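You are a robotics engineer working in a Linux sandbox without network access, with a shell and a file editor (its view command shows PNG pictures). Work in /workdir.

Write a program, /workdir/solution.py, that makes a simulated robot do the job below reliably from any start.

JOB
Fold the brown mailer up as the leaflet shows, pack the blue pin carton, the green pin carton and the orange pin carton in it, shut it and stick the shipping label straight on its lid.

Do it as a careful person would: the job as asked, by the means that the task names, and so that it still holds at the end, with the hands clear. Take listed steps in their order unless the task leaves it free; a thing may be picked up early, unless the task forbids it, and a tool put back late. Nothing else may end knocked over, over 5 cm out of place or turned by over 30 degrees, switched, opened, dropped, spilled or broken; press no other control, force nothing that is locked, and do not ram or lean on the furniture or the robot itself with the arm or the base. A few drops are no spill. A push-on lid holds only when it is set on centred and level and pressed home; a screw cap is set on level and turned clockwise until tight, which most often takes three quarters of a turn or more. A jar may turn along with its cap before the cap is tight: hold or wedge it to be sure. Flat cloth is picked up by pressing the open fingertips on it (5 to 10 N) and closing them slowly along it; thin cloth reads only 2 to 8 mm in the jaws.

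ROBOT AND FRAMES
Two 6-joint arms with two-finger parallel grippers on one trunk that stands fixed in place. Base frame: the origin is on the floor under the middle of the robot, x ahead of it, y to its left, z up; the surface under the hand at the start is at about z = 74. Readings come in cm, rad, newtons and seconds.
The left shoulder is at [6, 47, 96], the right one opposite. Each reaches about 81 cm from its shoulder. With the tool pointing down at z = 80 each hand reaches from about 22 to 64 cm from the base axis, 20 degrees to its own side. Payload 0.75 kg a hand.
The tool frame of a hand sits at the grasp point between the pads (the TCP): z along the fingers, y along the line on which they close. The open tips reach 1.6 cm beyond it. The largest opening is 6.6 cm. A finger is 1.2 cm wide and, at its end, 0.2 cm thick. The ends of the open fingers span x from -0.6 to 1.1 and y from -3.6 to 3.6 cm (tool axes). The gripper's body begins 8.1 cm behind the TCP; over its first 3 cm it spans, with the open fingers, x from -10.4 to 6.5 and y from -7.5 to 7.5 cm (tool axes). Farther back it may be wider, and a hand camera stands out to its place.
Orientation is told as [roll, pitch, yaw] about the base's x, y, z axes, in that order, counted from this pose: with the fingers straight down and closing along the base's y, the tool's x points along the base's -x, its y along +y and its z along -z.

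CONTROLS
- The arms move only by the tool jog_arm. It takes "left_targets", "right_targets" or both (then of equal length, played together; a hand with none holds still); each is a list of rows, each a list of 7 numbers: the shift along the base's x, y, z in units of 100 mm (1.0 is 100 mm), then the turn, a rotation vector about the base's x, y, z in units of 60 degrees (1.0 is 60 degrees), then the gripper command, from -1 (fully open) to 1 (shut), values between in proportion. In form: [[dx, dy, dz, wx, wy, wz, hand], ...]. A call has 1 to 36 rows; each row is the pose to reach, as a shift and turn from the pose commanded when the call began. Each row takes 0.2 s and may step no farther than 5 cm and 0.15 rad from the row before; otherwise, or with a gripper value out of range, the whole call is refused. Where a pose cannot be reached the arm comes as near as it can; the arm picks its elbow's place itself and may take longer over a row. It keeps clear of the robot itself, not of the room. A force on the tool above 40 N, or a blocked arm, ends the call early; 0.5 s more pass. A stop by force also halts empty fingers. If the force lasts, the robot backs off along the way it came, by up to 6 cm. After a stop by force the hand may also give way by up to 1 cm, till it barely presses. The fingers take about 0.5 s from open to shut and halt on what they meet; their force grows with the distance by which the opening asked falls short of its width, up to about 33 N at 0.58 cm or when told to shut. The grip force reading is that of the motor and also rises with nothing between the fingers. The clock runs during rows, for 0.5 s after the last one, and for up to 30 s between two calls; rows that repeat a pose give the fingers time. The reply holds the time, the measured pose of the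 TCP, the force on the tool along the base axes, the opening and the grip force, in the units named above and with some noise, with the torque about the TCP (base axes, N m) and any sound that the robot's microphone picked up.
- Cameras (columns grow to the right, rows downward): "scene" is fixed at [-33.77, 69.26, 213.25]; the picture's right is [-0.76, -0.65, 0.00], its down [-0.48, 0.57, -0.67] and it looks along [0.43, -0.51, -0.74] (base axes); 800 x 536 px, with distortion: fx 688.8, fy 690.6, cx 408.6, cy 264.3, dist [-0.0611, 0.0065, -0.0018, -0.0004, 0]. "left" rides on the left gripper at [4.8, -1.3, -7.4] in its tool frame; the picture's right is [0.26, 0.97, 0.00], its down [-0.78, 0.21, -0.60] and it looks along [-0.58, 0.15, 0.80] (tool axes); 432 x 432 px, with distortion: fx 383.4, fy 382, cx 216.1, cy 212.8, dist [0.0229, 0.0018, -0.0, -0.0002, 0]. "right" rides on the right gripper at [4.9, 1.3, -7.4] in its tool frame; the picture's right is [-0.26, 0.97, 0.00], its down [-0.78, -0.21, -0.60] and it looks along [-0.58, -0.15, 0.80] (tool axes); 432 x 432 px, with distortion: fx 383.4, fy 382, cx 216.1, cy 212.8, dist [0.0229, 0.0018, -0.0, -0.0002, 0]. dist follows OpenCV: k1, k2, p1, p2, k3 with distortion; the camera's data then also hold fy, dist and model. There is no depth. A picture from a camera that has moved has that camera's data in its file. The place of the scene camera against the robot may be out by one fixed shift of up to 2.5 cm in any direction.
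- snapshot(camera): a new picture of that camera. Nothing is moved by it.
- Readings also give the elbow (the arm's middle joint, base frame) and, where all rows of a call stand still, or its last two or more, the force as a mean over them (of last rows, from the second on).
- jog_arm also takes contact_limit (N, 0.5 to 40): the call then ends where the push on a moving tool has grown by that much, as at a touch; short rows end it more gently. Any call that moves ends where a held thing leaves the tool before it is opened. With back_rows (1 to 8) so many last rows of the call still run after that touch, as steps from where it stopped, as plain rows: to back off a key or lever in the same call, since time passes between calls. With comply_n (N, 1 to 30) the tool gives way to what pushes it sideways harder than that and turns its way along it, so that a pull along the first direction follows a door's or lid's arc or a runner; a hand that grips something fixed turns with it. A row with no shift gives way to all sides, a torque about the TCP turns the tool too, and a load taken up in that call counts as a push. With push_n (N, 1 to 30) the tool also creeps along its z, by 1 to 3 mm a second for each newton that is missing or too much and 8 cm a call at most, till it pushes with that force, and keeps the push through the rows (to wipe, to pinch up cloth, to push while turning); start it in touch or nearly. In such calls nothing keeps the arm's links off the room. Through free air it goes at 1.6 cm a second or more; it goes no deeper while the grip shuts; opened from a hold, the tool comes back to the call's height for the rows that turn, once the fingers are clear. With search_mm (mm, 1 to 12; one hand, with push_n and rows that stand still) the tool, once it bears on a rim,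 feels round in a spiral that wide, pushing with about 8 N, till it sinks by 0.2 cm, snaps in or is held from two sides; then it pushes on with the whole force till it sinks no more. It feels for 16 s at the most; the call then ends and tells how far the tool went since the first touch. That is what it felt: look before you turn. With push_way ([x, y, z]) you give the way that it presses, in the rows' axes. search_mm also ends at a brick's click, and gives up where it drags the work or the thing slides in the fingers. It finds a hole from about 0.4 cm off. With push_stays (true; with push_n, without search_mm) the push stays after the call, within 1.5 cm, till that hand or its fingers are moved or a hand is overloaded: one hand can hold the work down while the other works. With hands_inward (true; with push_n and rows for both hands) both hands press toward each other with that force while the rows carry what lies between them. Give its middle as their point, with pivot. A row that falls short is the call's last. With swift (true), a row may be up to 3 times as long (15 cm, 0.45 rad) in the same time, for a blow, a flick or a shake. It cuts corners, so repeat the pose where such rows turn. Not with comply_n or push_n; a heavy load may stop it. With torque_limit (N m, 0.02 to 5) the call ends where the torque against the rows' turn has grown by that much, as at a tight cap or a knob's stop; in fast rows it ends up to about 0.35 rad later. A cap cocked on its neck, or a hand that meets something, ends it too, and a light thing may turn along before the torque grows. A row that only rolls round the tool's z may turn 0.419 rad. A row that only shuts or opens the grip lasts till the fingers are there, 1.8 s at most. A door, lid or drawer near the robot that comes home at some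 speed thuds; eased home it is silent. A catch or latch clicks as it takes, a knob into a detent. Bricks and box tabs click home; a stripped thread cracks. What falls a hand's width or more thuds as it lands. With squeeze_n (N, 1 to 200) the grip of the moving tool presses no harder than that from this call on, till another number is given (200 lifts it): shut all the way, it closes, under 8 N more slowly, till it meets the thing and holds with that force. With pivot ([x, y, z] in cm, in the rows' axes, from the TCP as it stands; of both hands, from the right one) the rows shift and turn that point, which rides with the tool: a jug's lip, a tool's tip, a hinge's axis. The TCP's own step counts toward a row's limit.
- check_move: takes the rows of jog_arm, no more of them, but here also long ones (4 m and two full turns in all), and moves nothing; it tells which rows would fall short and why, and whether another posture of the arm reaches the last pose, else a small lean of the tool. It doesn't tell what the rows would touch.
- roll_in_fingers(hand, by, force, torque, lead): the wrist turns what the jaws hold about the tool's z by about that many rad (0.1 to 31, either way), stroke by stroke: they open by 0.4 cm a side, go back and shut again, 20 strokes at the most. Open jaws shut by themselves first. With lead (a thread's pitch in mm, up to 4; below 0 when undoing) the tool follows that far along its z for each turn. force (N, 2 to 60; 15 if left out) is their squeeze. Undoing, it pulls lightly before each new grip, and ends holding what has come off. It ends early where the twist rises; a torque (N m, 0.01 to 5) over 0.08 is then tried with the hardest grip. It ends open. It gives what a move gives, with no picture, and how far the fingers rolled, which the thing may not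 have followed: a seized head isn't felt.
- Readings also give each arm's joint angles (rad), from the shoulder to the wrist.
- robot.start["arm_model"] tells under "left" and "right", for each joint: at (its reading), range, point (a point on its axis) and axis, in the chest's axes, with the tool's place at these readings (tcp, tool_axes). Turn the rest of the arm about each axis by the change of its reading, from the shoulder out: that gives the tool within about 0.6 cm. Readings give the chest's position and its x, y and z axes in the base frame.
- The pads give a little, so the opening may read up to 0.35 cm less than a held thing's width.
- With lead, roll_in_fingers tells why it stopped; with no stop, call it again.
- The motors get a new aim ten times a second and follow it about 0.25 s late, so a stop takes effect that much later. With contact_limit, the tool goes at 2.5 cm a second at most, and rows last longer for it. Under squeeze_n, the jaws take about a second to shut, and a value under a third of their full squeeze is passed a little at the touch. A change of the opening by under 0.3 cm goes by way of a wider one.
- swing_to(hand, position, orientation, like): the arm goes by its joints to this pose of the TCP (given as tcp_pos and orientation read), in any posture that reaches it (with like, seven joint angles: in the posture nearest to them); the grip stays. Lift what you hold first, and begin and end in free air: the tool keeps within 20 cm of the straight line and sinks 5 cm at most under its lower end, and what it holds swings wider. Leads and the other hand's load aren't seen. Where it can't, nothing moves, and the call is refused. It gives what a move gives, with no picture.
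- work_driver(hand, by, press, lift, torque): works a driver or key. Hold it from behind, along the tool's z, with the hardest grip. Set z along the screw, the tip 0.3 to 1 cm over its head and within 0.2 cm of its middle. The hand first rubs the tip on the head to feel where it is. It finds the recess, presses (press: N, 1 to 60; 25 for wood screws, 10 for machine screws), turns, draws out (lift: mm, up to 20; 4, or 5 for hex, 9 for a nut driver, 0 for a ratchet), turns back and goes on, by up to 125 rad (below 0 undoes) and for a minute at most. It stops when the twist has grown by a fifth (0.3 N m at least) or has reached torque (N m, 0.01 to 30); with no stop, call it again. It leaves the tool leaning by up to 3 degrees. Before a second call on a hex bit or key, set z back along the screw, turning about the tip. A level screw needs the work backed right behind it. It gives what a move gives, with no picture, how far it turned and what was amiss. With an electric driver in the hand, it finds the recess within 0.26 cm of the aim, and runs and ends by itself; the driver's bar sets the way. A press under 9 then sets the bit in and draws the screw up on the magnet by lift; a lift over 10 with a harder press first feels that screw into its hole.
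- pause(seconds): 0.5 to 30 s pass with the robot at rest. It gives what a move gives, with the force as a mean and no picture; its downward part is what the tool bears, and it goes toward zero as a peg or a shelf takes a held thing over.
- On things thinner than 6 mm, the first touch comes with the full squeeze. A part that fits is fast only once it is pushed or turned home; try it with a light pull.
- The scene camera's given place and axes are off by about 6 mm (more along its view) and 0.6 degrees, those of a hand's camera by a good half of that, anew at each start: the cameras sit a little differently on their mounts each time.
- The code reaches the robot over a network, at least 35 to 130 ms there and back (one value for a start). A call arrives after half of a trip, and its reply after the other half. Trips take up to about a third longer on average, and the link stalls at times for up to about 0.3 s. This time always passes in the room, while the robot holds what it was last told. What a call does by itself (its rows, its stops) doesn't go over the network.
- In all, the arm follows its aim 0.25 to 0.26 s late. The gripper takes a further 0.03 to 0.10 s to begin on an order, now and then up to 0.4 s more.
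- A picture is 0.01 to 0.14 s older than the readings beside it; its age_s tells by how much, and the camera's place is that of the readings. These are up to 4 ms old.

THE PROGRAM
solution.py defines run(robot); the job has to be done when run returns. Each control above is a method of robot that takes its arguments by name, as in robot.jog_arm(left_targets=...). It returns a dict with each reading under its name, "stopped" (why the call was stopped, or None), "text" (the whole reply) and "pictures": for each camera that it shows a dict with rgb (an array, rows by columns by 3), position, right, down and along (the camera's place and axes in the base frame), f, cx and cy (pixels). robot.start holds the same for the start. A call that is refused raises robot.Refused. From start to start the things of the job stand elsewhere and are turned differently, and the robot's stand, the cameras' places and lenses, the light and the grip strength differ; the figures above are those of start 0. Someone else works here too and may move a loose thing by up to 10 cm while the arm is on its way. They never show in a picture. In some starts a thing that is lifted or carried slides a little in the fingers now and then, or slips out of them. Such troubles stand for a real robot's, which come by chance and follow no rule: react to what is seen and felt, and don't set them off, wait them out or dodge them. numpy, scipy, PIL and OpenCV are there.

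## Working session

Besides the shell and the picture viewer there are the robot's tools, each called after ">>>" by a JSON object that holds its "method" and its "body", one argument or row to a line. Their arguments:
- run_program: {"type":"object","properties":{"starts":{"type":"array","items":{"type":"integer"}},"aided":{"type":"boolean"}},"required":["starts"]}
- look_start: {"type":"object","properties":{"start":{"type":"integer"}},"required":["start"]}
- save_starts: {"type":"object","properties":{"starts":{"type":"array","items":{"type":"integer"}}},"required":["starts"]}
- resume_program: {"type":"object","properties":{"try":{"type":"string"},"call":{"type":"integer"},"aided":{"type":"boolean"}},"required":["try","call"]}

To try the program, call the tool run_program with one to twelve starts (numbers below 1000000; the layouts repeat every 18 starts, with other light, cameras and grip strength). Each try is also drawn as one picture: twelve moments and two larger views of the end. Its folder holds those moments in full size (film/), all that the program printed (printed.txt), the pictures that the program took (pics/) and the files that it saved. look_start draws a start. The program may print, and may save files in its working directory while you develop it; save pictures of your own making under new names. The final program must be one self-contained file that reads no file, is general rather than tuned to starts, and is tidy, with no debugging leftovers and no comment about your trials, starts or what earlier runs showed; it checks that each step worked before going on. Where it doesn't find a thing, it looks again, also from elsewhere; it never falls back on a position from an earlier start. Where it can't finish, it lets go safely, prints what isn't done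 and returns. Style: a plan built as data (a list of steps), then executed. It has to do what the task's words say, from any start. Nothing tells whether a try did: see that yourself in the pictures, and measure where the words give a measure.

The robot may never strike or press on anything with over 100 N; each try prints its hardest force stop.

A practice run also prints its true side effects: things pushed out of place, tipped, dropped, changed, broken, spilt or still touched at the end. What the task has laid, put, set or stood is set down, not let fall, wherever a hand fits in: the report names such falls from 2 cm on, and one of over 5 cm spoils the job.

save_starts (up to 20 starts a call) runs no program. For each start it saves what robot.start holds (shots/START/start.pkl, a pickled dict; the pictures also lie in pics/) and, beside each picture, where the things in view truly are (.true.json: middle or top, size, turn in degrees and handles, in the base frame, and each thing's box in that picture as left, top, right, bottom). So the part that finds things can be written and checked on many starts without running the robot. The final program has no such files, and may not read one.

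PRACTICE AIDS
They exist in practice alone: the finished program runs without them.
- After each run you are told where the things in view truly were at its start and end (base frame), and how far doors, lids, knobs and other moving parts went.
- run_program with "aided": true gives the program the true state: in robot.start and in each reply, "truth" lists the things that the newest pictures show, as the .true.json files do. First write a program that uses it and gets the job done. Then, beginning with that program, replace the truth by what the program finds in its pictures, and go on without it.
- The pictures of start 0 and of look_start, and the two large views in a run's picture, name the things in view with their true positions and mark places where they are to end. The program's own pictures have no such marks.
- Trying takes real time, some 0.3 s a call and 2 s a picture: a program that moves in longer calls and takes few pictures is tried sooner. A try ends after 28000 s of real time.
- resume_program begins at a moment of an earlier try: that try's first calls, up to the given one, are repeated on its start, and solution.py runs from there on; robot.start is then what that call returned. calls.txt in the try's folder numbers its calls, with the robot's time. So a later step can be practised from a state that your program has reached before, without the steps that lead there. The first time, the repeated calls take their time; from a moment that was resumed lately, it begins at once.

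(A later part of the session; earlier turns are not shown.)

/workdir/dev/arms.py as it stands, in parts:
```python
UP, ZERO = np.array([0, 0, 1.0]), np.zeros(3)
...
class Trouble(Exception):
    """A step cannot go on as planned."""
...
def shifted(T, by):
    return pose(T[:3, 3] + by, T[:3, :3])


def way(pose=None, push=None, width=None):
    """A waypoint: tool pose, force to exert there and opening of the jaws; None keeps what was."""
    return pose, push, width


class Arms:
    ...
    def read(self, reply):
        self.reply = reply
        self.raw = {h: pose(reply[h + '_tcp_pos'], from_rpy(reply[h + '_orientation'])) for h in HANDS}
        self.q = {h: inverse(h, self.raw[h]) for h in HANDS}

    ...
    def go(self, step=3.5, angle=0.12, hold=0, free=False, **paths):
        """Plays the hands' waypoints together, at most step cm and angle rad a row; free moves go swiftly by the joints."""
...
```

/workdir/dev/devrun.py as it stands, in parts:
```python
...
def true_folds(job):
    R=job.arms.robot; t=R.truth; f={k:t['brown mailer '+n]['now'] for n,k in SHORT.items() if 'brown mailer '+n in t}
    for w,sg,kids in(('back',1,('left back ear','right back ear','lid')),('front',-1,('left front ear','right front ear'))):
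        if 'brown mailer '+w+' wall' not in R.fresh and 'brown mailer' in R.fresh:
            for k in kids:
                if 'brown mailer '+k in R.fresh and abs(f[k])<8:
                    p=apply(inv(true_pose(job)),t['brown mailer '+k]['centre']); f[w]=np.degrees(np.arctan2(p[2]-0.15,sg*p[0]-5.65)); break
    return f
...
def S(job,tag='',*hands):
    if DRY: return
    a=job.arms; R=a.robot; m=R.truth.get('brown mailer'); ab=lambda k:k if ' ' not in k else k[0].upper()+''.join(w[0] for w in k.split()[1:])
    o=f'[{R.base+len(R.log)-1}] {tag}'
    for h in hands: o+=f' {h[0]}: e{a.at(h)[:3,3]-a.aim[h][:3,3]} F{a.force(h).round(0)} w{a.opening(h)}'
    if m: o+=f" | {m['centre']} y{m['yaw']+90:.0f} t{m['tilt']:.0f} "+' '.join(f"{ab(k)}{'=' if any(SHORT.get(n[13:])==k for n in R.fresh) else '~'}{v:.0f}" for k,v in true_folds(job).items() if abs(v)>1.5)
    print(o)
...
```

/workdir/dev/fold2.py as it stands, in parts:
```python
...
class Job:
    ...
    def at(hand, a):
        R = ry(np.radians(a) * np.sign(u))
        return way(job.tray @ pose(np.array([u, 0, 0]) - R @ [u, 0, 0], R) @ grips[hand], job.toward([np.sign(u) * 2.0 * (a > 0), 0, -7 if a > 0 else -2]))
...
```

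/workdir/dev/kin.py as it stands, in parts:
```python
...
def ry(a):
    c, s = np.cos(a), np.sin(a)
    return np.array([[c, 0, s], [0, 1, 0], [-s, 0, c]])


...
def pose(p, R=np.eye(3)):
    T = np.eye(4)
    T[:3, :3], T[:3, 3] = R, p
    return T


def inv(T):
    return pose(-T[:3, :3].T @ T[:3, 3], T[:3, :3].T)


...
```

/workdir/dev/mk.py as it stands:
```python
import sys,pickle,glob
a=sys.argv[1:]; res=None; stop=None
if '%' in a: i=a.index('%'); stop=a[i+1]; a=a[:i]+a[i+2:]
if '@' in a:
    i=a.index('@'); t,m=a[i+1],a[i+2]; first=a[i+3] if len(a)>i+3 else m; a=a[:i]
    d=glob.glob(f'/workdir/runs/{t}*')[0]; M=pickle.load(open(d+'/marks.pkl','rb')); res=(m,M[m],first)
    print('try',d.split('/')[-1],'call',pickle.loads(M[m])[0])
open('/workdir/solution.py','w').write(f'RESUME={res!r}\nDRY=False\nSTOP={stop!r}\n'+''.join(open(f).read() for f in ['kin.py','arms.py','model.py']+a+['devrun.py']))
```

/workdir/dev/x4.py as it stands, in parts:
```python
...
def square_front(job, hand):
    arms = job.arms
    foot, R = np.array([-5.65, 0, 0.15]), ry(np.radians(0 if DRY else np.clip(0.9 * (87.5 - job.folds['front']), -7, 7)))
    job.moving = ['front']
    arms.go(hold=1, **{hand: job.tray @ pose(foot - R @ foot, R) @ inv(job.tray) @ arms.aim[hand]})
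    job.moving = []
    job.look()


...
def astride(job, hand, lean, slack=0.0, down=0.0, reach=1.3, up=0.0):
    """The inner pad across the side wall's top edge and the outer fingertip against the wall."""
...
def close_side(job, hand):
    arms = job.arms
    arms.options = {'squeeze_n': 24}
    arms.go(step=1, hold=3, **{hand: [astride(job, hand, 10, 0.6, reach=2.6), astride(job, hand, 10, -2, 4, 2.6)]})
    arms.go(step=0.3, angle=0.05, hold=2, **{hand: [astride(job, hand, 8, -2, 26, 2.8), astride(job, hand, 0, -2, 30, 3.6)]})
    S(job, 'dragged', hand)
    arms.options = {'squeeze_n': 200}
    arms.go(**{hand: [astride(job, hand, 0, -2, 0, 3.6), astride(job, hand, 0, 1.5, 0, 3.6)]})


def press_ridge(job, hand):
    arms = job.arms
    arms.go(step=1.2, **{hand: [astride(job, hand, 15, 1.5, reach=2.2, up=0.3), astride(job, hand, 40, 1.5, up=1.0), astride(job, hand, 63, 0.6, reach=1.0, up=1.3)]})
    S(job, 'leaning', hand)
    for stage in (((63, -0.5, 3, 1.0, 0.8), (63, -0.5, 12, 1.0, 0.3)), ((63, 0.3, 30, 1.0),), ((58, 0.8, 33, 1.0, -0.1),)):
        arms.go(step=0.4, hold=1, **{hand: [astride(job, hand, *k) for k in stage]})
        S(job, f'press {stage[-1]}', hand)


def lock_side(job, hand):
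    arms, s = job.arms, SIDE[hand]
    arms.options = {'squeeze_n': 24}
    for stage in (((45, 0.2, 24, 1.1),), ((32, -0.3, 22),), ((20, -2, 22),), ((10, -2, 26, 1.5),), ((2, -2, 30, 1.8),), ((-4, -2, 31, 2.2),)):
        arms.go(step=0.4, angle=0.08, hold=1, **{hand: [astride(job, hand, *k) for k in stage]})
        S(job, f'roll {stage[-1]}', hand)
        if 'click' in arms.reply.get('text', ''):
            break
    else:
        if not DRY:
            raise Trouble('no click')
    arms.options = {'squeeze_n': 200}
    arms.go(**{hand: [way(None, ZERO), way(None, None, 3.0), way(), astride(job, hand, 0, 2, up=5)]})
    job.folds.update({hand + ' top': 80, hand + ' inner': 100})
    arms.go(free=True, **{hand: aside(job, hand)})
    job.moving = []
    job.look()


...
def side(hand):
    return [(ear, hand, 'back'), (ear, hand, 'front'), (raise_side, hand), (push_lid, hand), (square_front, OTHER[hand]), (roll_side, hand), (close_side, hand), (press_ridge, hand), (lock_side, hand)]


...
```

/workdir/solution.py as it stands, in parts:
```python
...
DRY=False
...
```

>>> {"method": "resume_program", "body": {
  "try": "058_start7",
  "call": 120,
  "aided": true
}}

```text
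start 7: the program ran to its end; ended at 215 s after 3 calls; force stops 0; side effects: mailer front is still touched; mailer right side is still touched; mailer right inner is still touched; picture: runs/059_start7/film.png
truly, at the start (base frame, cm): brown mailer middle [34.5, -1.0, 74.1], turned -88.0 degrees; blue pin carton middle [51.0, 28.6, 74.8], turned -180.0 degrees; brown mailer inside top [34.9, -1.0, 74.3], turned -88.0 degrees; green pin carton middle [52.8, 21.8, 74.8], turned -9.0 degrees; orange pin carton middle [55.2, 35.8, 74.8], turned -17.0 degrees; shipping label middle [43.1, -52.7, 81.5], turned -108.0 degrees; brown mailer right outer wall middle [35.1, -15.5, 74.1], turned to -0.0 degrees (shut 90.0, open 0.0); brown mailer left inner wall middle [33.7, 21.4, 74.1], turned to 0.0 degrees (shut 90.0, open 0.0); brown mailer right front ear middle [25.8, -14.4, 74.1], turned to -0.0 degrees (shut 90.0, open 0.0); brown mailer left wall top middle [33.8, 17.5, 74.1], turned to 0.0 degrees (shut 90.0, open 0.0); brown mailer right wall top middle [35.2, -19.5, 74.1], turned to 0.0 degrees (shut 90.0, open 0.0); brown mailer front wall middle [25.2, -1.4, 74.1], turned to -0.0 degrees (shut 90.0, open 0.0); brown mailer right back ear middle [44.2, -13.7, 74.1], turned to 0.0 degrees (shut 90.0, open 0.0); brown mailer left outer wall middle [34.0, 13.5, 74.1], turned to -0.0 degrees (shut 90.0, open 0.0); brown mailer back wall middle [43.8, -0.7, 74.1], turned to -0.0 degrees (shut 90.0, open 0.0); brown mailer left back ear middle [43.2, 12.3, 74.1], turned to 0.0 degrees (shut 90.0, open 0.0)
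truly, at the end (base frame, cm): brown mailer middle [42.3, 3.3, 74.1], turned -89.0 degrees; blue pin carton middle [34.3, 48.1, 74.8], turned -90.0 degrees; brown mailer inside top [42.7, 3.3, 74.3], turned -89.0 degrees; green pin carton middle [26.4, 47.9, 74.8], turned 90.0 degrees; orange pin carton middle [42.4, 48.6, 74.8], turned -91.0 degrees; shipping label middle [43.1, -52.7, 81.5], turned -108.0 degrees; brown mailer right front ear middle [39.1, -7.2, 77.8], turned to 90.0 degrees (shut 90.0, open 0.0); brown mailer right inner wall middle [42.4, -6.9, 78.0], turned to 100.7 degrees (shut 90.0, open 0.0); brown mailer right outer wall middle [42.4, -7.5, 77.8], turned to 90.3 degrees (shut 90.0, open 0.0); brown mailer right wall top middle [42.4, -7.1, 81.5], turned to 79.6 degrees (shut 90.0, open 0.0); brown mailer right back ear middle [45.7, -7.2, 77.8], turned to 90.0 degrees (shut 90.0, open 0.0); brown mailer left front ear middle [36.3, 16.2, 77.7], turned to 0.1 degrees (shut 90.0, open 0.0); brown mailer front wall middle [36.4, 3.2, 77.8], turned to 86.1 degrees (shut 90.0, open 0.0); brown mailer left outer wall middle [42.1, 17.8, 74.2], turned to 0.4 degrees (shut 90.0, open 0.0); brown mailer right lid wing middle [48.6, -9.0, 86.9], turned to 0.1 degrees (shut 90.0, open 0.0); brown mailer back wall middle [48.1, 3.4, 77.8], turned to 87.4 degrees (shut 90.0, open 0.0)
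truly, parts that move: brown mailer right outer wall turns from 90 (shut) to 0 (open) degrees: -0 at the start, -0 to 90.3 on the way, 90.3 at the end; brown mailer left inner wall turns from 90 (shut) to 0 (open) degrees: 0 at the start, 0 to 0 on the way, 0 at the end; brown mailer right front ear turns from 90 (shut) to 0 (open) degrees: -0 at the start, -0 to 90 on the way, 90 at the end; brown mailer left wall top turns from 90 (shut) to 0 (open) degrees: 0 at the start, 0 to 0 on the way, 0 at the end; brown mailer right wall top turns from 90 (shut) to 0 (open) degrees: 0 at the start, 0 to 79.6 on the way, 79.6 at the end; brown mailer front wall turns from 90 (shut) to 0 (open) degrees: -0 at the start, -0 to 86.8 on the way, 86.1 at the end; brown mailer right back ear turns from 90 (shut) to 0 (open) degrees: 0 at the start, 0 to 90 on the way, 90 at the end; brown mailer left outer wall turns from 90 (shut) to 0 (open) degrees: -0 at the start, -0 to 0.4 on the way, 0.4 at the end
```

```bash
cd /workdir; ls runs | tail -1; cat $(ls -d runs/* | tail -1)/out.txt | cut -c1-200
```

```text
059_start7
== more_right call 120 t 208.6
[121] more 24 g19.7 r: e[ 0.03 -0.04 -0.04] F[ 0. -0. 24.] w0.92 | [42.3, 3.3, 74.1] y1 t0 front=86 back=87 Li~29 Lbe~-17 Ro=90 Rt=78 Ri=102 Rfe=90 Rbe=90
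[122] more 29 g20.0 r: e[ 0.02 -0.01 -0.08] F[ 2.  2. 28.] w0.92 | [42.3, 3.3, 74.1] y1 t0 front=86 back=87 Li~29 Lbe~-17 Ro=90 Rt=79 Ri=101 Rfe=90 Rbe=90
   ! 123 ['heard: click, click']
[123] more 33 g19.5 r: e[-0.   -0.   -0.21] F[ 3.  3. 29.] w0.9 | [42.3, 3.3, 74.1] y1 t0 front=86 back=87 Li~29 Lbe~-17 Ro=90 Rt=80 Ri=101 Rfe=90 Rbe=90
== end call 123 t 215.4
```

```bash
cd /workdir/dev; python3 - <<'E'
s=open('x4.py').read()
a=s.index('def press_ridge'); b=s.index("    arms.options = {'squeeze_n': 200}\n    arms.go(**{hand: [way(None, ZERO), way(None, None, 3.0), way(), astride")
s=s[:a]+'''def lock_side(job, hand):
    arms, slip = job.arms, np.zeros(3)
    arms.go(step=1.2, **{hand: [astride(job, hand, 15, 1.5, reach=2.2, up=0.3), astride(job, hand, 40, 1.5, up=1.0), astride(job, hand, 63, 0.6, reach=1.0, up=1.3),
                                astride(job, hand, 63, -0.5, 3, 1.0, 0.8)]})
    arms.options = {'squeeze_n': 24}
    for stage in (((63, -0.5, 12, 1.0, 0.3), (63, 0.3, 26, 1.0)), ((61, 0.5, 31, 1.0),), ((45, 0.2, 20, 1.0), (32, -0.3, 17, 1.0)), ((20, -2, 17, 1.0), (8, -2, 19, 1.0)),
                  ((1, -2, 24, 1.1),), ((-3, -2, 28, 1.2),), ((-3, -2, 31, 1.2),), ((-3, -2, 34, 1.2),)):
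        arms.go(step=0.5, angle=0.09, hold=1, **{hand: [way(shifted(T, slip), *rest) for T, *rest in (astride(job, hand, *k) for k in stage)]})
        slip += arms.at(hand)[:3, 3] - arms.aim[hand][:3, 3]
        S(job, f'roll {stage[-1]} {slip}', hand)
        if 'click' in arms.reply.get('text', ''):
            break
    else:
        if not DRY:
            raise Trouble('no click')
'''+s[b:]
s=s.replace("(close_side, hand), (press_ridge, hand)","(close_side, hand)")
s=s.replace("np.clip(0.9 * (87.5","np.clip(0.75 * (87.5")
open('x4.py','w').write(s)
E
python3 mk.py fold2.py x1.py x4.py % pack_orange_0 @ 058 press_ridge_right lock_side_right
```

```text
try 058_start7 call 110
```

>>> {"method": "resume_program", "body": {
  "try": "058_start7",
  "call": 110,
  "aided": true
}}

```text
start 7: the program ran to its end; ended at 208 s after 9 calls; force stops 0; side effects: mailer front is still touched; mailer right side is still touched; mailer right inner is still touched; picture: runs/060_start7/film.png
truly, at the start (base frame, cm): brown mailer middle [34.5, -1.0, 74.1], turned -88.0 degrees; blue pin carton middle [51.0, 28.6, 74.8], turned -180.0 degrees; brown mailer inside top [34.9, -1.0, 74.3], turned -88.0 degrees; green pin carton middle [52.8, 21.8, 74.8], turned -9.0 degrees; orange pin carton middle [55.2, 35.8, 74.8], turned -17.0 degrees; shipping label middle [43.1, -52.7, 81.5], turned -108.0 degrees; brown mailer right outer wall middle [35.1, -15.5, 74.1], turned to -0.0 degrees (shut 90.0, open 0.0); brown mailer left inner wall middle [33.7, 21.4, 74.1], turned to 0.0 degrees (shut 90.0, open 0.0); brown mailer right front ear middle [25.8, -14.4, 74.1], turned to -0.0 degrees (shut 90.0, open 0.0); brown mailer left wall top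 middle [33.8, 17.5, 74.1], turned to 0.0 degrees (shut 90.0, open 0.0); brown mailer right wall top middle [35.2, -19.5, 74.1], turned to 0.0 degrees (shut 90.0, open 0.0); brown mailer front wall middle [25.2, -1.4, 74.1], turned to -0.0 degrees (shut 90.0, open 0.0); brown mailer right back ear middle [44.2, -13.7, 74.1], turned to 0.0 degrees (shut 90.0, open 0.0); brown mailer left outer wall middle [34.0, 13.5, 74.1], turned to -0.0 degrees (shut 90.0, open 0.0); brown mailer back wall middle [43.8, -0.7, 74.1], turned to -0.0 degrees (shut 90.0, open 0.0); brown mailer left back ear middle [43.2, 12.3, 74.1], turned to 0.0 degrees (shut 90.0, open 0.0)
truly, at the end (base frame, cm): brown mailer middle [42.4, 3.4, 74.1], turned -89.0 degrees; blue pin carton middle [34.3, 48.1, 74.8], turned -90.0 degrees; brown mailer inside top [42.8, 3.4, 74.3], turned -89.0 degrees; green pin carton middle [26.4, 47.9, 74.8], turned 90.0 degrees; orange pin carton middle [42.4, 48.6, 74.8], turned -91.0 degrees; shipping label middle [43.1, -52.7, 81.5], turned -108.0 degrees; brown mailer right wall top middle [42.7, -7.1, 81.5], turned to 79.4 degrees (shut 90.0, open 0.0); brown mailer right inner wall middle [42.7, -6.8, 78.0], turned to 100.9 degrees (shut 90.0, open 0.0); brown mailer right front ear middle [39.3, -7.2, 77.8], turned to 89.6 degrees (shut 90.0, open 0.0); brown mailer right outer wall middle [42.7, -7.4, 77.8], turned to 90.0 degrees (shut 90.0, open 0.0); brown mailer right back ear middle [46.0, -7.0, 77.8], turned to 89.6 degrees (shut 90.0, open 0.0); brown mailer left front ear middle [36.2, 16.3, 77.7], turned to 0.1 degrees (shut 90.0, open 0.0); brown mailer front wall middle [36.5, 3.2, 77.8], turned to 85.9 degrees (shut 90.0, open 0.0); brown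 mailer right lid wing middle [48.9, -8.9, 86.9], turned to 0.1 degrees (shut 90.0, open 0.0); brown mailer left outer wall middle [42.1, 17.9, 74.2], turned to 0.3 degrees (shut 90.0, open 0.0); brown mailer back wall middle [48.2, 3.5, 77.8], turned to 87.4 degrees (shut 90.0, open 0.0)
truly, parts that move: brown mailer right outer wall turns from 90 (shut) to 0 (open) degrees: -0 at the start, -0 to 90.2 on the way, 90 at the end; brown mailer left inner wall turns from 90 (shut) to 0 (open) degrees: 0 at the start, 0 to 0 on the way, 0 at the end; brown mailer right front ear turns from 90 (shut) to 0 (open) degrees: -0 at the start, -0 to 89.8 on the way, 89.6 at the end; brown mailer left wall top turns from 90 (shut) to 0 (open) degrees: 0 at the start, 0 to 0 on the way, 0 at the end; brown mailer right wall top turns from 90 (shut) to 0 (open) degrees: 0 at the start, 0 to 79.4 on the way, 79.4 at the end; brown mailer front wall turns from 90 (shut) to 0 (open) degrees: -0 at the start, -0 to 86.8 on the way, 85.9 at the end; brown mailer right back ear turns from 90 (shut) to 0 (open) degrees: 0 at the start, 0 to 89.8 on the way, 89.6 at the end; brown mailer left outer wall turns from 90 (shut) to 0 (open) degrees: -0 at the start, -0 to 0.4 on the way, 0.3 at the end
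```

```bash
cd /workdir; ls runs | tail -1; cat $(ls -d runs/* | tail -1)/out.txt | cut -c1-220
```

```text
060_start7
== lock_side_right call 110 t 191.2
[112] roll (63, 0.3, 26, 1.0) [-0.14  0.03 -0.67] r: e[-0.14  0.03 -0.67] F[ 8. -3. 18.] w4.75 | [42.6, 3.5, 74.1] y2 t0 front=86 back=88 Li~29 Lbe~-17 Ro=86 Rt=53 Ri=85 Rfe=89 Rbe=89
[113] roll (61, 0.5, 31, 1.0) [-0.19  0.23 -0.92] r: e[-0.05  0.2  -0.25] F[ 7. -4. 19.] w4.83 | [42.6, 3.5, 74.1] y2 t0 front=86 back=88 Li~29 Lbe~-17 Ro=87 Rt=63 Ri=83 Rfe=89 Rbe=89
[114] roll (32, -0.3, 17, 1.0) [-0.46  0.2  -1.58] r: e[-0.27 -0.04 -0.66] F[3. 1. 7.] w2.16 | [42.5, 3.4, 74.2] y1 t0 front=86 back=88 Li~29 Lbe~-17 Ro=89 Rt=79 Ri=83 Rfe=89 Rbe=89
[115] roll (8, -2, 19, 1.0) [-0.65  0.07 -2.3 ] r: e[-0.19 -0.12 -0.72] F[-0. -1. 15.] w1.36 | [42.4, 3.4, 74.1] y1 t0 front=86 back=88 Li~29 Lbe~-17 Ro=89 Rt=78 Ri=92 Rfe=89 Rbe=89
[116] roll (1, -2, 24, 1.1) [-0.76 -0.11 -2.6 ] r: e[-0.1  -0.19 -0.3 ] F[-2. -3. 22.] w0.86 | [42.4, 3.4, 74.1] y1 t0 front=86 back=87 Li~29 Lbe~-17 Ro=90 Rt=76 Ri=104 Rfe=90 Rbe=90
[117] roll (-3, -2, 28, 1.2) [-0.8  -0.07 -2.6 ] r: e[-0.05  0.04  0.01] F[-2. -2. 26.] w0.86 | [42.4, 3.4, 74.1] y1 t0 front=86 back=87 Li~29 Lbe~-17 Ro=90 Rt=77 Ri=103 Rfe=90 Rbe=90
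[118] roll (-3, -2, 31, 1.2) [-0.81 -0.07 -2.6 ] r: e[-0. -0. -0.] F[-0. -1. 28.] w0.86 | [42.4, 3.4, 74.1] y1 t0 front=86 back=87 Li~29 Lbe~-17 Ro=90 Rt=78 Ri=102 Rfe=90 Rbe=90
[119] roll (-3, -2, 34, 1.2) [-0.83 -0.07 -2.73] r: e[-0.02  0.   -0.13] F[-1. -0. 29.] w0.9 | [42.4, 3.4, 74.1] y1 t0 front=86 back=87 Li~29 Lbe~-17 Ro=90 Rt=79 Ri=101 Rfe=90 Rbe=90
Traceback (most recent call last):
  File "solution.py", line 1308, in run
    p[0](job,*p[1:])
    ~~~~^^^^^^^^^^^^
  File "solution.py", line 1091, in lock_side
    raise Trouble('no click')
<run_path>.Trouble: no click

== fail call 119 t 208.2
```

```bash
cd /workdir/dev; cat > x6.py <<'E'
def fine(job): 
    f=true_folds(job); return ' '.join(f'{f[k]:.1f}' for k in ('front','back','right outer','right top','right inner'))+f' g{job.arms.reply["right_grip_force"]}'
def more(job, hand):
    arms, slip = job.arms, np.zeros(3)
    arms.go(step=1.2, **{hand: [astride(job, hand, 15, 1.5, reach=2.2, up=0.3), astride(job, hand, 40, 1.5, up=1.0), astride(job, hand, 63, 0.6, reach=1.0, up=1.3),
                                astride(job, hand, 63, -0.5, 3, 1.0, 0.8)]})
    for stage in (((63, -0.5, 12, 1.0, 0.3), (63, 0.3, 26, 1.0)), ((58, 0.3, 33, 1.0),), ((54, 0.3, 36, 1.0),), ((50, 0.3, 38, 1.0),), ((50, 0.3, 40, 1.0),)):
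        arms.go(step=0.5, angle=0.09, hold=1, **{hand: [way(shifted(T, slip), *rest) for T, *rest in (astride(job, hand, *k) for k in stage)]})
        slip += arms.at(hand)[:3, 3] - arms.aim[hand][:3, 3]
        S(job, f'roll {stage[-1]} {fine(job)}', hand)
    for d in (2,2,2):
        foot, R = np.array([-5.65, 0, 0.15]), ry(np.radians(d))
        arms.go(hold=1, left=job.tray @ pose(foot - R @ foot, R) @ inv(job.tray) @ arms.aim['left'])
        S(job, f'tilt {fine(job)}', hand)
PLAN=[(more,'right')]
E
python3 mk.py fold2.py x1.py x4.py x6.py @ 060 lock_side_right more_right
```

```text
try 060_start7 call 110
```

>>> {"method": "resume_program", "body": {
  "try": "060_start7",
  "call": 110,
  "aided": true
}}

```text
start 7: the program ran to its end; ended at 203 s after 6 calls; force stops 1, the hardest at 40 N; side effects: mailer front is still touched; mailer right side is still touched; mailer right roll is still touched; mailer right inner is still touched; picture: runs/061_start7/film.png
truly, at the start (base frame, cm): brown mailer middle [34.5, -1.0, 74.1], turned -88.0 degrees; blue pin carton middle [51.0, 28.6, 74.8], turned -180.0 degrees; brown mailer inside top [34.9, -1.0, 74.3], turned -88.0 degrees; green pin carton middle [52.8, 21.8, 74.8], turned -9.0 degrees; orange pin carton middle [55.2, 35.8, 74.8], turned -17.0 degrees; shipping label middle [43.1, -52.7, 81.5], turned -108.0 degrees; brown mailer right outer wall middle [35.1, -15.5, 74.1], turned to -0.0 degrees (shut 90.0, open 0.0); brown mailer left inner wall middle [33.7, 21.4, 74.1], turned to 0.0 degrees (shut 90.0, open 0.0); brown mailer right front ear middle [25.8, -14.4, 74.1], turned to -0.0 degrees (shut 90.0, open 0.0); brown mailer left wall top middle [33.8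, 17.5, 74.1], turned to 0.0 degrees (shut 90.0, open 0.0); brown mailer right wall top middle [35.2, -19.5, 74.1], turned to 0.0 degrees (shut 90.0, open 0.0); brown mailer front wall middle [25.2, -1.4, 74.1], turned to -0.0 degrees (shut 90.0, open 0.0); brown mailer right back ear middle [44.2, -13.7, 74.1], turned to 0.0 degrees (shut 90.0, open 0.0); brown mailer left outer wall middle [34.0, 13.5, 74.1], turned to -0.0 degrees (shut 90.0, open 0.0); brown mailer back wall middle [43.8, -0.7, 74.1], turned to -0.0 degrees (shut 90.0, open 0.0); brown mailer left back ear middle [43.2, 12.3, 74.1], turned to 0.0 degrees (shut 90.0, open 0.0)
truly, at the end (base frame, cm): brown mailer middle [42.6, 3.4, 74.2], turned -88.0 degrees; blue pin carton middle [34.3, 48.1, 74.8], turned -90.0 degrees; brown mailer inside top [43.0, 3.5, 74.3], turned -88.0 degrees; green pin carton middle [26.4, 47.9, 74.8], turned 90.0 degrees; orange pin carton middle [42.4, 48.6, 74.8], turned -91.0 degrees; shipping label middle [43.1, -52.7, 81.5], turned -108.0 degrees; brown mailer right outer wall middle [42.9, -7.4, 77.8], turned to 89.2 degrees (shut 90.0, open 0.0); brown mailer right front ear middle [39.6, -7.2, 77.8], turned to 89.4 degrees (shut 90.0, open 0.0); brown mailer right wall top middle [42.9, -7.1, 81.4], turned to 91.8 degrees (shut 90.0, open 0.0); brown mailer right inner wall middle [42.9, -5.7, 78.0], turned to 71.6 degrees (shut 90.0, open 0.0); brown mailer right back ear middle [46.2, -7.0, 77.8], turned to 89.4 degrees (shut 90.0, open 0.0); brown mailer left front ear middle [36.3, 16.3, 77.7], turned to 0.1 degrees (shut 90.0, open 0.0); brown mailer front wall middle [36.7, 3.3, 77.8], turned to 85.9 degrees (shut 90.0, open 0.0); brown mailer right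 lid wing middle [49.0, -8.8, 86.9], turned to 0.1 degrees (shut 90.0, open 0.0); brown mailer left outer wall middle [42.1, 17.9, 74.2], turned to 0.4 degrees (shut 90.0, open 0.0); brown mailer back wall middle [48.4, 3.6, 77.8], turned to 87.8 degrees (shut 90.0, open 0.0)
truly, parts that move: brown mailer right outer wall turns from 90 (shut) to 0 (open) degrees: -0 at the start, -0 to 89.5 on the way, 89.2 at the end; brown mailer left inner wall turns from 90 (shut) to 0 (open) degrees: 0 at the start, 0 to 0 on the way, 0 at the end; brown mailer right front ear turns from 90 (shut) to 0 (open) degrees: -0 at the start, -0 to 89.5 on the way, 89.4 at the end; brown mailer left wall top turns from 90 (shut) to 0 (open) degrees: 0 at the start, 0 to 0 on the way, 0 at the end; brown mailer right wall top turns from 90 (shut) to 0 (open) degrees: 0 at the start, 0 to 91.9 on the way, 91.8 at the end; brown mailer front wall turns from 90 (shut) to 0 (open) degrees: -0 at the start, -0 to 86.8 on the way, 85.9 at the end; brown mailer right back ear turns from 90 (shut) to 0 (open) degrees: 0 at the start, 0 to 89.5 on the way, 89.4 at the end; brown mailer left outer wall turns from 90 (shut) to 0 (open) degrees: -0 at the start, -0 to 0.4 on the way, 0.4 at the end
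```

```bash
cd /workdir; ls runs | tail -1; cat $(ls -d runs/* | tail -1)/out.txt | cut -c1-150
```

```text
061_start7
== more_right call 110 t 191.2
[112] roll (63, 0.3, 26, 1.0) 86.0 87.8 86.1 52.7 85.4 g7.3 r: e[-0.14  0.03 -0.67] F[ 8. -3. 18.] w4.75 | [42.6, 3.5, 74.1] y2 t0 front=86 back=88 Li
[113] roll (58, 0.3, 33, 1.0) 86.0 87.8 87.5 67.9 79.0 g11.4 r: e[-0.06  0.17 -0.36] F[ 7. -4. 20.] w4.33 | [42.6, 3.5, 74.1] y2 t0 front=86 back=88 L
[114] roll (54, 0.3, 36, 1.0) 86.0 87.8 88.7 84.4 73.6 g19.5 r: e[-0.03  0.16 -0.35] F[ 8. -4. 25.] w4.05 | [42.6, 3.5, 74.1] y2 t0 front=86 back=88 L
[115] roll (50, 0.3, 38, 1.0) 85.9 87.8 89.2 91.9 72.5 g18.7 r: e[-0.04  0.09 -0.31] F[ 6. -7. 28.] w3.82 | [42.6, 3.5, 74.1] y2 t0 front=86 back=88 L
   ! 116 ['stopped in row 2 (right hand): the force on the tool passed its limit at 40 N (the readings are from after the stop); the commanded pose is
^^^^^^^^^^^^^^^^^^^^^^^
  File "solution.py", line 211, in go
    self.send({h: commands[h][first:first + 36] for h in HANDS}, free)
    ~~~~~~~~~^^^^^^^^^^^^^^^^^^^^^^^^^^^^^^^^^^^^^^^^^^^^^^^^^^^^^^^^^
  File "solution.py", line 252, in send
    raise Trouble(f'the arms were stopped: {stop}')
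<run_path>.Trouble: the arms were stopped: stopped in row 2 (right hand): the force on the tool passed its limit at 40 N (the readings are from after 

== fail call 116 t 202.7
```

```bash
cd /workdir/dev; python3 - <<'E'
s=open('x4.py').read()
a=s.index('    for stage in (((63, -0.5, 12, 1.0, 0.3), (63, 0.3, 26'); b=s.index("        arms.go(step=0.5, angle=0.09, hold=1, **{hand: [way(shifted(T, slip)")
s=s[:a]+'''    for stage in (((63, -0.5, 12, 1.0, 0.3), (62, 0.3, 30, 1.0)), ((57, 0.3, 33, 1.0),), ((52, 0.2, 33, 1.0),), ((47, 0.1, 32, 1.0),), ((32, -0.3, 18, 1.0), (20, -2, 15, 1.0)), ((8, -2, 19, 1.0), (1, -2, 22, 1.1)),
                  ((-3, -2, 27, 1.2),), ((-3, -2, 31, 1.2),), ((-3, -2, 34, 1.2),), ((0, -2, 35, 1.4),)):
'''+s[b:]
open('x4.py','w').write(s)
E
python3 mk.py fold2.py x1.py x4.py % pack_orange_0 @ 060 lock_side_right
```

```text
try 060_start7 call 110
```

>>> {"method": "resume_program", "body": {
  "try": "060_start7",
  "call": 110,
  "aided": true
}}

```text
start 7: the program ran to its end; ended at 322 s after 78 calls; force stops 0; side effects: mailer front is still touched; mailer left side is still touched; mailer left inner is still touched; picture: runs/062_start7/film.png
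truly, at the start (base frame, cm): brown mailer middle [34.5, -1.0, 74.1], turned -88.0 degrees; blue pin carton middle [51.0, 28.6, 74.8], turned -180.0 degrees; brown mailer inside top [34.9, -1.0, 74.3], turned -88.0 degrees; green pin carton middle [52.8, 21.8, 74.8], turned -9.0 degrees; orange pin carton middle [55.2, 35.8, 74.8], turned -17.0 degrees; shipping label middle [43.1, -52.7, 81.5], turned -108.0 degrees; brown mailer right outer wall middle [35.1, -15.5, 74.1], turned to -0.0 degrees (shut 90.0, open 0.0); brown mailer left inner wall middle [33.7, 21.4, 74.1], turned to 0.0 degrees (shut 90.0, open 0.0); brown mailer right front ear middle [25.8, -14.4, 74.1], turned to -0.0 degrees (shut 90.0, open 0.0); brown mailer left wall top middle [33.8, 17.5, 74.1], turned to 0.0 degrees (shut 90.0, open 0.0); brown mailer right wall top middle [35.2, -19.5, 74.1], turned to 0.0 degrees (shut 90.0, open 0.0); brown mailer front wall middle [25.2, -1.4, 74.1], turned to -0.0 degrees (shut 90.0, open 0.0); brown mailer right back ear middle [44.2, -13.7, 74.1], turned to 0.0 degrees (shut 90.0, open 0.0); brown mailer left outer wall middle [34.0, 13.5, 74.1], turned to -0.0 degrees (shut 90.0, open 0.0); brown mailer back wall middle [43.8, -0.7, 74.1], turned to -0.0 degrees (shut 90.0, open 0.0); brown mailer left back ear middle [43.2, 12.3, 74.1], turned to 0.0 degrees (shut 90.0, open 0.0)
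truly, at the end (base frame, cm): brown mailer middle [42.0, -2.5, 74.1], turned -88.0 degrees; blue pin carton middle [34.3, 48.1, 74.8], turned -90.0 degrees; green pin carton middle [26.4, 47.9, 74.8], turned 90.0 degrees; orange pin carton middle [42.4, 48.6, 74.8], turned -91.0 degrees; shipping label middle [43.1, -52.7, 81.5], turned -108.0 degrees; brown mailer left wall top middle [41.8, 8.0, 81.5], turned to 82.4 degrees (shut 90.0, open 0.0); brown mailer left inner wall middle [41.8, 6.8, 78.0], turned to 84.1 degrees (shut 90.0, open 0.0); brown mailer left outer wall middle [41.8, 8.3, 77.8], turned to 90.3 degrees (shut 90.0, open 0.0); brown mailer left front ear middle [38.4, 7.9, 77.8], turned to 90.0 degrees (shut 90.0, open 0.0); brown mailer right front ear middle [39.0, -13.1, 77.8], turned to 89.5 degrees (shut 90.0, open 0.0); brown mailer front wall middle [36.2, -2.6, 77.8], turned to 86.6 degrees (shut 90.0, open 0.0); brown mailer right inner wall middle [42.3, -12.6, 78.0], turned to 100.7 degrees (shut 90.0, open 0.0); brown mailer right outer wall middle [42.3, -13.3, 77.8], turned to 89.7 degrees (shut 90.0, open 0.0); brown mailer right wall top middle [42.3, -13.0, 81.5], turned to 78.6 degrees (shut 90.0, open 0.0); brown mailer left lid wing middle [47.1, 10.1, 86.9], turned to -0.9 degrees (shut 90.0, open 0.0); brown mailer right back ear middle [45.4, -12.9, 77.6], turned to 89.5 degrees (shut 90.0, open 0.0)
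truly, parts that move: brown mailer right outer wall turns from 90 (shut) to 0 (open) degrees: -0 at the start, -0 to 90.3 on the way, 89.7 at the end; brown mailer left inner wall turns from 90 (shut) to 0 (open) degrees: 0 at the start, 0 to 141.7 on the way, 84.1 at the end; brown mailer right front ear turns from 90 (shut) to 0 (open) degrees: -0 at the start, -0 to 90 on the way, 89.5 at the end; brown mailer left wall top turns from 90 (shut) to 0 (open) degrees: 0 at the start, -3.5 to 82.4 on the way, 82.4 at the end; brown mailer right wall top turns from 90 (shut) to 0 (open) degrees: 0 at the start, 0 to 91.2 on the way, 78.6 at the end; brown mailer front wall turns from 90 (shut) to 0 (open) degrees: -0 at the start, -0 to 88.5 on the way, 86.6 at the end; brown mailer right back ear turns from 90 (shut) to 0 (open) degrees: 0 at the start, 0 to 90 on the way, 89.5 at the end; brown mailer left outer wall turns from 90 (shut) to 0 (open) degrees: -0 at the start, -0 to 90.3 on the way, 90.3 at the end
```

```bash
cd /workdir; ls runs | tail -1; cat $(ls -d runs/* | tail -1)/out.txt | cut -c1-200
```

```text
062_start7
== lock_side_right call 110 t 191.2
[112] roll (62, 0.3, 30, 1.0) [-0.46  0.16 -0.94] r: e[-0.46  0.16 -0.94] F[ 8. -3. 20.] w4.83 | [42.5, 3.4, 74.1] y2 t0 front=86 back=88 Li~29 Lbe~-17 Ro=87 Rt=59 Ri=83 Rfe=89 Rbe=89
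[113] roll (57, 0.3, 33, 1.0) [-0.54  0.34 -1.38] r: e[-0.08  0.18 -0.44] F[ 8. -2. 19.] w4.49 | [42.5, 3.4, 74.1] y2 t0 front=86 back=88 Li~29 Lbe~-17 Ro=88 Rt=77 Ri=78 Rfe=89 Rbe=89
[114] roll (52, 0.2, 33, 1.0) [-0.62  0.44 -1.81] r: e[-0.07  0.1  -0.43] F[ 7. -4. 21.] w4.12 | [42.5, 3.4, 74.1] y2 t0 front=86 back=88 Li~29 Lbe~-17 Ro=89 Rt=91 Ri=74 Rfe=89 Rbe=89
[115] roll (47, 0.1, 32, 1.0) [-0.69  0.48 -2.13] r: e[-0.08  0.04 -0.32] F[ 4. -3. 20.] w3.78 | [42.5, 3.4, 74.1] y2 t0 front=86 back=88 Li~29 Lbe~-17 Ro=89 Rt=91 Ri=74 Rfe=89 Rbe=89
[116] roll (20, -2, 15, 1.0) [-0.95  0.23 -2.87] r: e[-0.26 -0.25 -0.74] F[-0. -2. 10.] w1.95 | [42.4, 3.4, 74.1] y1 t0 front=86 back=88 Li~29 Lbe~-17 Ro=89 Rt=91 Ri=74 Rfe=89 Rbe=89
[117] roll (1, -2, 22, 1.1) [-1.16  0.35 -3.26] r: e[-0.21  0.12 -0.39] F[-0. -0. 19.] w1.89 | [42.4, 3.4, 74.1] y1 t0 front=86 back=88 Li~29 Lbe~-17 Ro=89 Rt=91 Ri=74 Rfe=89 Rbe=89
[118] roll (-3, -2, 27, 1.2) [-1.29 -0.01 -3.73] r: e[-0.13 -0.36 -0.47] F[-2. -4. 25.] w0.86 | [42.4, 3.4, 74.1] y1 t0 front=85 back=88 Li~29 Lbe~-17 Ro=90 Rt=68 Ri=112 Rfe=90 Rbe=90
[119] roll (-3, -2, 31, 1.2) [-1.29 -0.05 -3.75] r: e[ 0.   -0.04 -0.01] F[ 3.  5. 29.] w0.84 | [42.4, 3.4, 74.1] y1 t0 front=85 back=88 Li~29 Lbe~-17 Ro=90 Rt=69 Ri=111 Rfe=90 Rbe=90
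[120] roll (-3, -2, 34, 1.2) [-1.28 -0.05 -3.75] r: e[ 0.01 -0.    0.  ] F[-0.  3. 37.] w0.86 | [42.4, 3.4, 74.1] y1 t0 front=85 back=88 Li~29 Lbe~-17 Ro=90 Rt=69 Ri=111 Rfe=90 Rbe=90
   ! 121 ['heard: click, click']
[121] roll (0, -2, 35, 1.4) [-1.36 -0.13 -3.72] r: e[-0.08 -0.08  0.03] F[ 3.  6. 31.] w0.86 | [42.4, 3.4, 74.1] y1 t0 front=84 back=88 Li~29 Lbe~-17 Ro=90 Rt=80 Ri=100 Rfe=90 Rbe=90
[124] look | [42.4, 3.4, 74.2] y1 t0 front=84 back=88 Li=29 Lbe=-17 Ro~90 Rt~79 Ri~100 Rfe=90 Rbe~90
== shift_tray_left_38_0_0 call 124 t 215.3
[126] look | [38.4, 0.2, 74.1] y1 t0 front=86 back=88 Li=29 Lbe=-17 Ro~90 Rt~79 Ri~100 Rfe=90 Rbe~90
== release_left call 126 t 217.7
[129] look | [38.4, 0.2, 74.1] y1 t0 front~83 back~88 Li=29 Lbe~-17 Ro=90 Rt=79 Ri=100 Rfe=90 Rbe~90
== take_wall_right call 129 t 221.8
[131] held r: e[ 0.01 -0.12  0.16] F[ 1. -0.  7.] w0.23 | [37.9, 0.0, 74.1] y-1 t0 front=83 back=88 Li=29 Lbe~-17 Ro=90 Rt=79 Ri=100 Rfe=90 Rbe=90
[132] look | [37.9, 0.0, 74.1] y-1 t0 front=83 back=88 Li=29 Lbe~-17 Ro=90 Rt=79 Ri=100 Rfe=90 Rbe=90
== shift_tray_right_42_-2 call 132 t 227.1
[135] bears r: e[ 0.04 -0.02 -0.05] F[ 2.  0. 28.] w0.21 | [41.3, -1.2, 74.1] y3 t0 front=88 back=88 Li=29 Lbe~-17 Ro=90 Rt=79 Ri=100 Rfe=90 Rbe=90
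[136] look | [41.3, -1.2, 74.1] y3 t0 front=88 back=88 Li=29 Lbe~-17 Ro=90 Rt=79 Ri=100 Rfe=90 Rbe=90
== ear_left_back call 136 t 231.1
[139] ear 15 l: e[ 0.15  0.12 -0.39] F[ 4. -0. -3.] w0.0 | [41.3, -1.2, 74.2] y3 t0 front=88 back~88 Li=29 Lbe=13 Ro=90 Rt=79 Ri=100 Rfe=90 Rbe=90
[140] ear 45 l: e[ 0.22  0.12 -0.36] F[ 5.  0. -2.] w0.0 | [41.3, -1.2, 74.2] y3 t0 front=88 back~88 Li=29 Lbe=41 Ro=90 Rt=79 Ri=100 Rfe=90 Rbe=90
[141] ear 105 l: e[ 1.56  2.34 -0.25] F[-0. 19. 14.] w0.0 | [41.5, -1.7, 74.1] y2 t0 front=88 back~88 Li=38 Lbe=57 Ro=90 Rt=79 Ri=100 Rfe=90 Rbe=90
[142] ear 170 l: e[-0.24 -0.07 -0.12] F[-5.  3.  2.] w0.0 | [41.8, -2.0, 74.1] y3 t0 front=88 back=88 Li~38 Lbe=161 Ro=90 Rt=79 Ri=100 Rfe=90 Rbe=90
[146] look | [41.8, -2.0, 74.1] y3 t0 front=88 back~88 Li=30 Lbe=88 Ro=90 Rt=79 Ri=100 Rfe=90 Rbe=90
== ear_left_front call 146 t 249.7
[149] ear 15 l: e[-0.44 -0.   -0.23] F[-4.  2.  2.] w0.0 | [41.8, -2.0, 74.1] y3 t0 front=88 back~88 Li=30 Lfe=14 Lbe=88 Ro=90 Rt=79 Ri=100 Rfe=90 Rbe=90
[150] ear 45 l: e[-0.28  0.2  -0.21] F[-4.  3.  2.] w0.0 | [41.8, -2.0, 74.1] y3 t0 front=88 back~88 Li=30 Lfe=48 Lbe=88 Ro=90 Rt=79 Ri=100 Rfe=90 Rbe=90
[151] ear 105 l: e[ 0.03  0.23 -0.23] F[-3.  3.  2.] w0.0 | [41.8, -2.0, 74.1] y3 t0 front=88 back~88 Li=30 Lfe=108 Lbe=88 Ro=90 Rt=79 Ri=100 Rfe=90 Rbe=90
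[152] ear 170 l: e[ 1.21  0.81 -0.11] F[2. 6. 1.] w0.0 | [41.7, -2.0, 74.2] y3 t0 front=87 back=88 Li~30 Lfe=155 Lbe=88 Ro=90 Rt=79 Ri=100 Rfe=90 Rbe=90
[156] look | [41.7, -1.9, 74.1] y3 t0 front=87 back=88 Li=30 Lfe=86 Lbe~88 Ro=90 Rt=79 Ri=100 Rfe=90 Rbe=90
== raise_side_left call 156 t 263.6
[158] pinched l: e[-0.16  0.12 -0.01] F[-4.  4.  2.] w0.21 | [41.7, -1.9, 74.1] y3 t0 front=87 back~88 Lo=7 Lt=8 Li=49 Lfe=86 Lbe=88 Ro=90 Rt=79 Ri=100 Rfe=90 Rbe=90
[159] raised l: e[-0.32  0.36 -0.97] F[-3.  6. -6.] w0.21 | [41.9, -2.0, 74.6] y2 t5 front=88 back~88 Lo=86 Lt=-4 Lfe=89 Lbe~88 Ro=90 Rt=79 Ri=100 Rfe=90 Rbe=90
[161] look | [42.0, -2.0, 74.1] y2 t0 front=85 back=88 Lo~86 Li=21 Lfe=86 Lbe~88 Ro=90 Rt=79 Ri=101 Rfe=90 Rbe=90
== push_lid_left call 161 t 274.1
[164] look | [42.0, -2.0, 74.1] y2 t0 front=85 back=91 Lo~86 Li~21 Lfe~86 Lbe~88 Ro=90 Rt=79 Ri=101 Rfe=90 Rbe=90
== square_front_right call 164 t 281.7
[166] look | [42.0, -2.0, 74.1] y2 t0 front=85 back=91 Lo~86 Li~21 Lfe~86 Lbe~88 Ro=90 Rt=79 Ri=101 Rfe=90 Rbe=90
== roll_side_left call 166 t 282.9
[168] near l: e[ 0.42  1.31 -1.16] F[-1.  8. -6.] w6.45 r: e[ 0.26 -0.67 -0.33] F[-0. -2. 22.] w0.29 | [42.2, -2.1, 74.2] y1 t0 front=85 back~91 Lo~86 Li=19 Lfe=91 Lbe=91 Ro=90 Rt=79 Ri=101 Rfe=90 Rbe
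[169] bend 65 l: e[0.5  0.74 0.  ] F[-5.  8.  5.] w5.75 r: e[ 0.28 -0.67 -0.35] F[ 0. -3. 23.] w0.29 | [42.2, -2.1, 74.1] y1 t0 front=85 back~91 Lo~86 Li=52 Lfe=90 Lbe=90 Ro=90 Rt=79 Ri=101 Rfe=90 Rbe
[170] bend 95 l: e[ 0.42  0.56 -0.03] F[-4.  8.  3.] w5.44 r: e[ 0.28 -0.67 -0.35] F[-0. -3. 20.] w0.29 | [42.2, -2.1, 74.1] y1 t0 front=86 back~91 Lo~86 Li=86 Lfe=90 Lbe=90 Ro=90 Rt=79 Ri=101 Rfe=90 
   ! 171 ['stopped in row 3 (left hand): the held thing left the tool; the commanded pose is now the measured one']
[172] bend 130 l: e[0.32 0.42 0.32] F[-3.  6. -3.] w3.57 r: e[ 0.35 -0.73 -0.34] F[ 2.  0. 11.] w0.27 | [42.3, -2.3, 74.2] y0 t0 front=86 back~91 Lo~86 Li=122 Lfe=90 Lbe=90 Ro=90 Rt=79 Ri=101 Rfe=90 R
   ! 173 ['stopped in row 2 (left hand): the held thing left the tool; the commanded pose is now the measured one']
[174] bend 160 l: e[ 0.22 -0.06  0.81] F[-4.  6.  1.] w1.97 r: e[ 0.5  -0.99 -0.36] F[ 3. -1.  7.] w0.27 | [42.5, -2.6, 74.2] y-1 t0 front=86 back~91 Lo~86 Li=142 Lfe=90 Lbe=90 Ro=90 Rt=79 Ri=101 Rfe=
== close_side_left call 174 t 295.8
[176] dragged l: e[-0.89 -0.06 -0.49] F[-4.  4. 20.] w0.84 | [42.5, -2.6, 74.1] y-1 t0 front=86 back~91 Lo~86 Li=122 Lfe=90 Lbe=90 Ro=90 Rt=79 Ri=101 Rfe=90 Rbe=90
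== lock_side_left call 177 t 302.4
[179] roll (62, 0.3, 30, 1.0) [-0.31 -0.03 -0.59] l: e[-0.31 -0.03 -0.59] F[ 7.  5. 15.] w4.51 | [42.3, -2.7, 74.1] y0 t0 front=86 back~91 Lo~86 Li=95 Lfe=89 Lbe=89 Ro=90 Rt=79 Ri=101 Rfe=90 Rbe=90
[180] roll (57, 0.3, 33, 1.0) [-0.51 -0.06 -0.99] l: e[-0.21 -0.03 -0.4 ] F[ 5.  6. 12.] w4.05 | [42.3, -2.6, 74.1] y0 t0 front=86 back~91 Lo~86 Li=87 Lfe=89 Lbe=89 Ro=90 Rt=79 Ri=101 Rfe=90 Rbe=90
[181] roll (52, 0.2, 33, 1.0) [-0.65 -0.02 -1.31] l: e[-0.13  0.03 -0.32] F[ 4.  3. 12.] w3.63 | [42.2, -2.6, 74.1] y1 t0 front=86 back~91 Lo~86 Li=75 Lfe=89 Lbe=90 Ro=90 Rt=79 Ri=101 Rfe=90 Rbe=90
[182] roll (47, 0.1, 32, 1.0) [-0.67  0.05 -1.45] l: e[-0.03  0.07 -0.14] F[ 4.  4. 13.] w3.17 | [42.2, -2.6, 74.1] y1 t0 front=86 back~91 Lo~86 Li=74 Lfe=89 Lbe=90 Ro=90 Rt=79 Ri=101 Rfe=90 Rbe=90
[183] roll (20, -2, 15, 1.0) [-0.76  0.07 -1.38] l: e[-0.09  0.02  0.07] F[1. 1. 7.] w1.6 | [42.1, -2.5, 74.1] y2 t0 front=87 back~91 Lo~86 Li=74 Lfe=89 Lbe=90 Ro=90 Rt=79 Ri=101 Rfe=90 Rbe=90
[184] roll (1, -2, 22, 1.1) [-0.85 -0.08 -1.48] l: e[-0.09 -0.15 -0.1 ] F[ 0.  0. 12.] w1.47 | [42.1, -2.5, 74.1] y2 t0 front=87 back~91 Lo~86 Li=75 Lfe=89 Lbe=90 Ro=90 Rt=79 Ri=101 Rfe=90 Rbe=90
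[185] roll (-3, -2, 27, 1.2) [-0.88 -0.19 -1.46] l: e[-0.03 -0.11  0.03] F[-1.  2. 17.] w1.53 | [42.1, -2.5, 74.1] y2 t0 front=87 back~91 Lo~86 Li=75 Lfe=89 Lbe=90 Ro=90 Rt=79 Ri=101 Rfe=90 Rbe=90
[186] roll (-3, -2, 31, 1.2) [-0.87 -0.26 -1.46] l: e[ 0.01 -0.07 -0.  ] F[ 0. -0. 20.] w1.53 | [42.1, -2.5, 74.1] y2 t0 front=87 back~91 Lo~86 Li=78 Lfe=90 Lbe=90 Ro=90 Rt=79 Ri=101 Rfe=90 Rbe=90
[187] roll (-3, -2, 34, 1.2) [-0.87 -0.29 -1.46] l: e[-0.   -0.03 -0.  ] F[-2.  2. 24.] w1.51 | [42.1, -2.5, 74.1] y2 t0 front=87 back~91 Lo~86 Li=79 Lfe=90 Lbe=90 Ro=90 Rt=79 Ri=101 Rfe=90 Rbe=90
[188] roll (0, -2, 35, 1.4) [-0.95 -0.18 -1.29] l: e[-0.07  0.1   0.17] F[ 1. -2. 24.] w1.43 | [42.0, -2.5, 74.1] y2 t0 front=87 back~91 Lo~86 Li=84 Lfe=90 Lbe=90 Ro=90 Rt=79 Ri=101 Rfe=90 Rbe=90
Traceback (most recent call last):
  File "solution.py", line 1308, in run
    p[0](job,*p[1:])
    ~~~~^^^^^^^^^^^^
  File "solution.py", line 1091, in lock_side
    raise Trouble('no click')
<run_path>.Trouble: no click

== fail call 188 t 322.1
```

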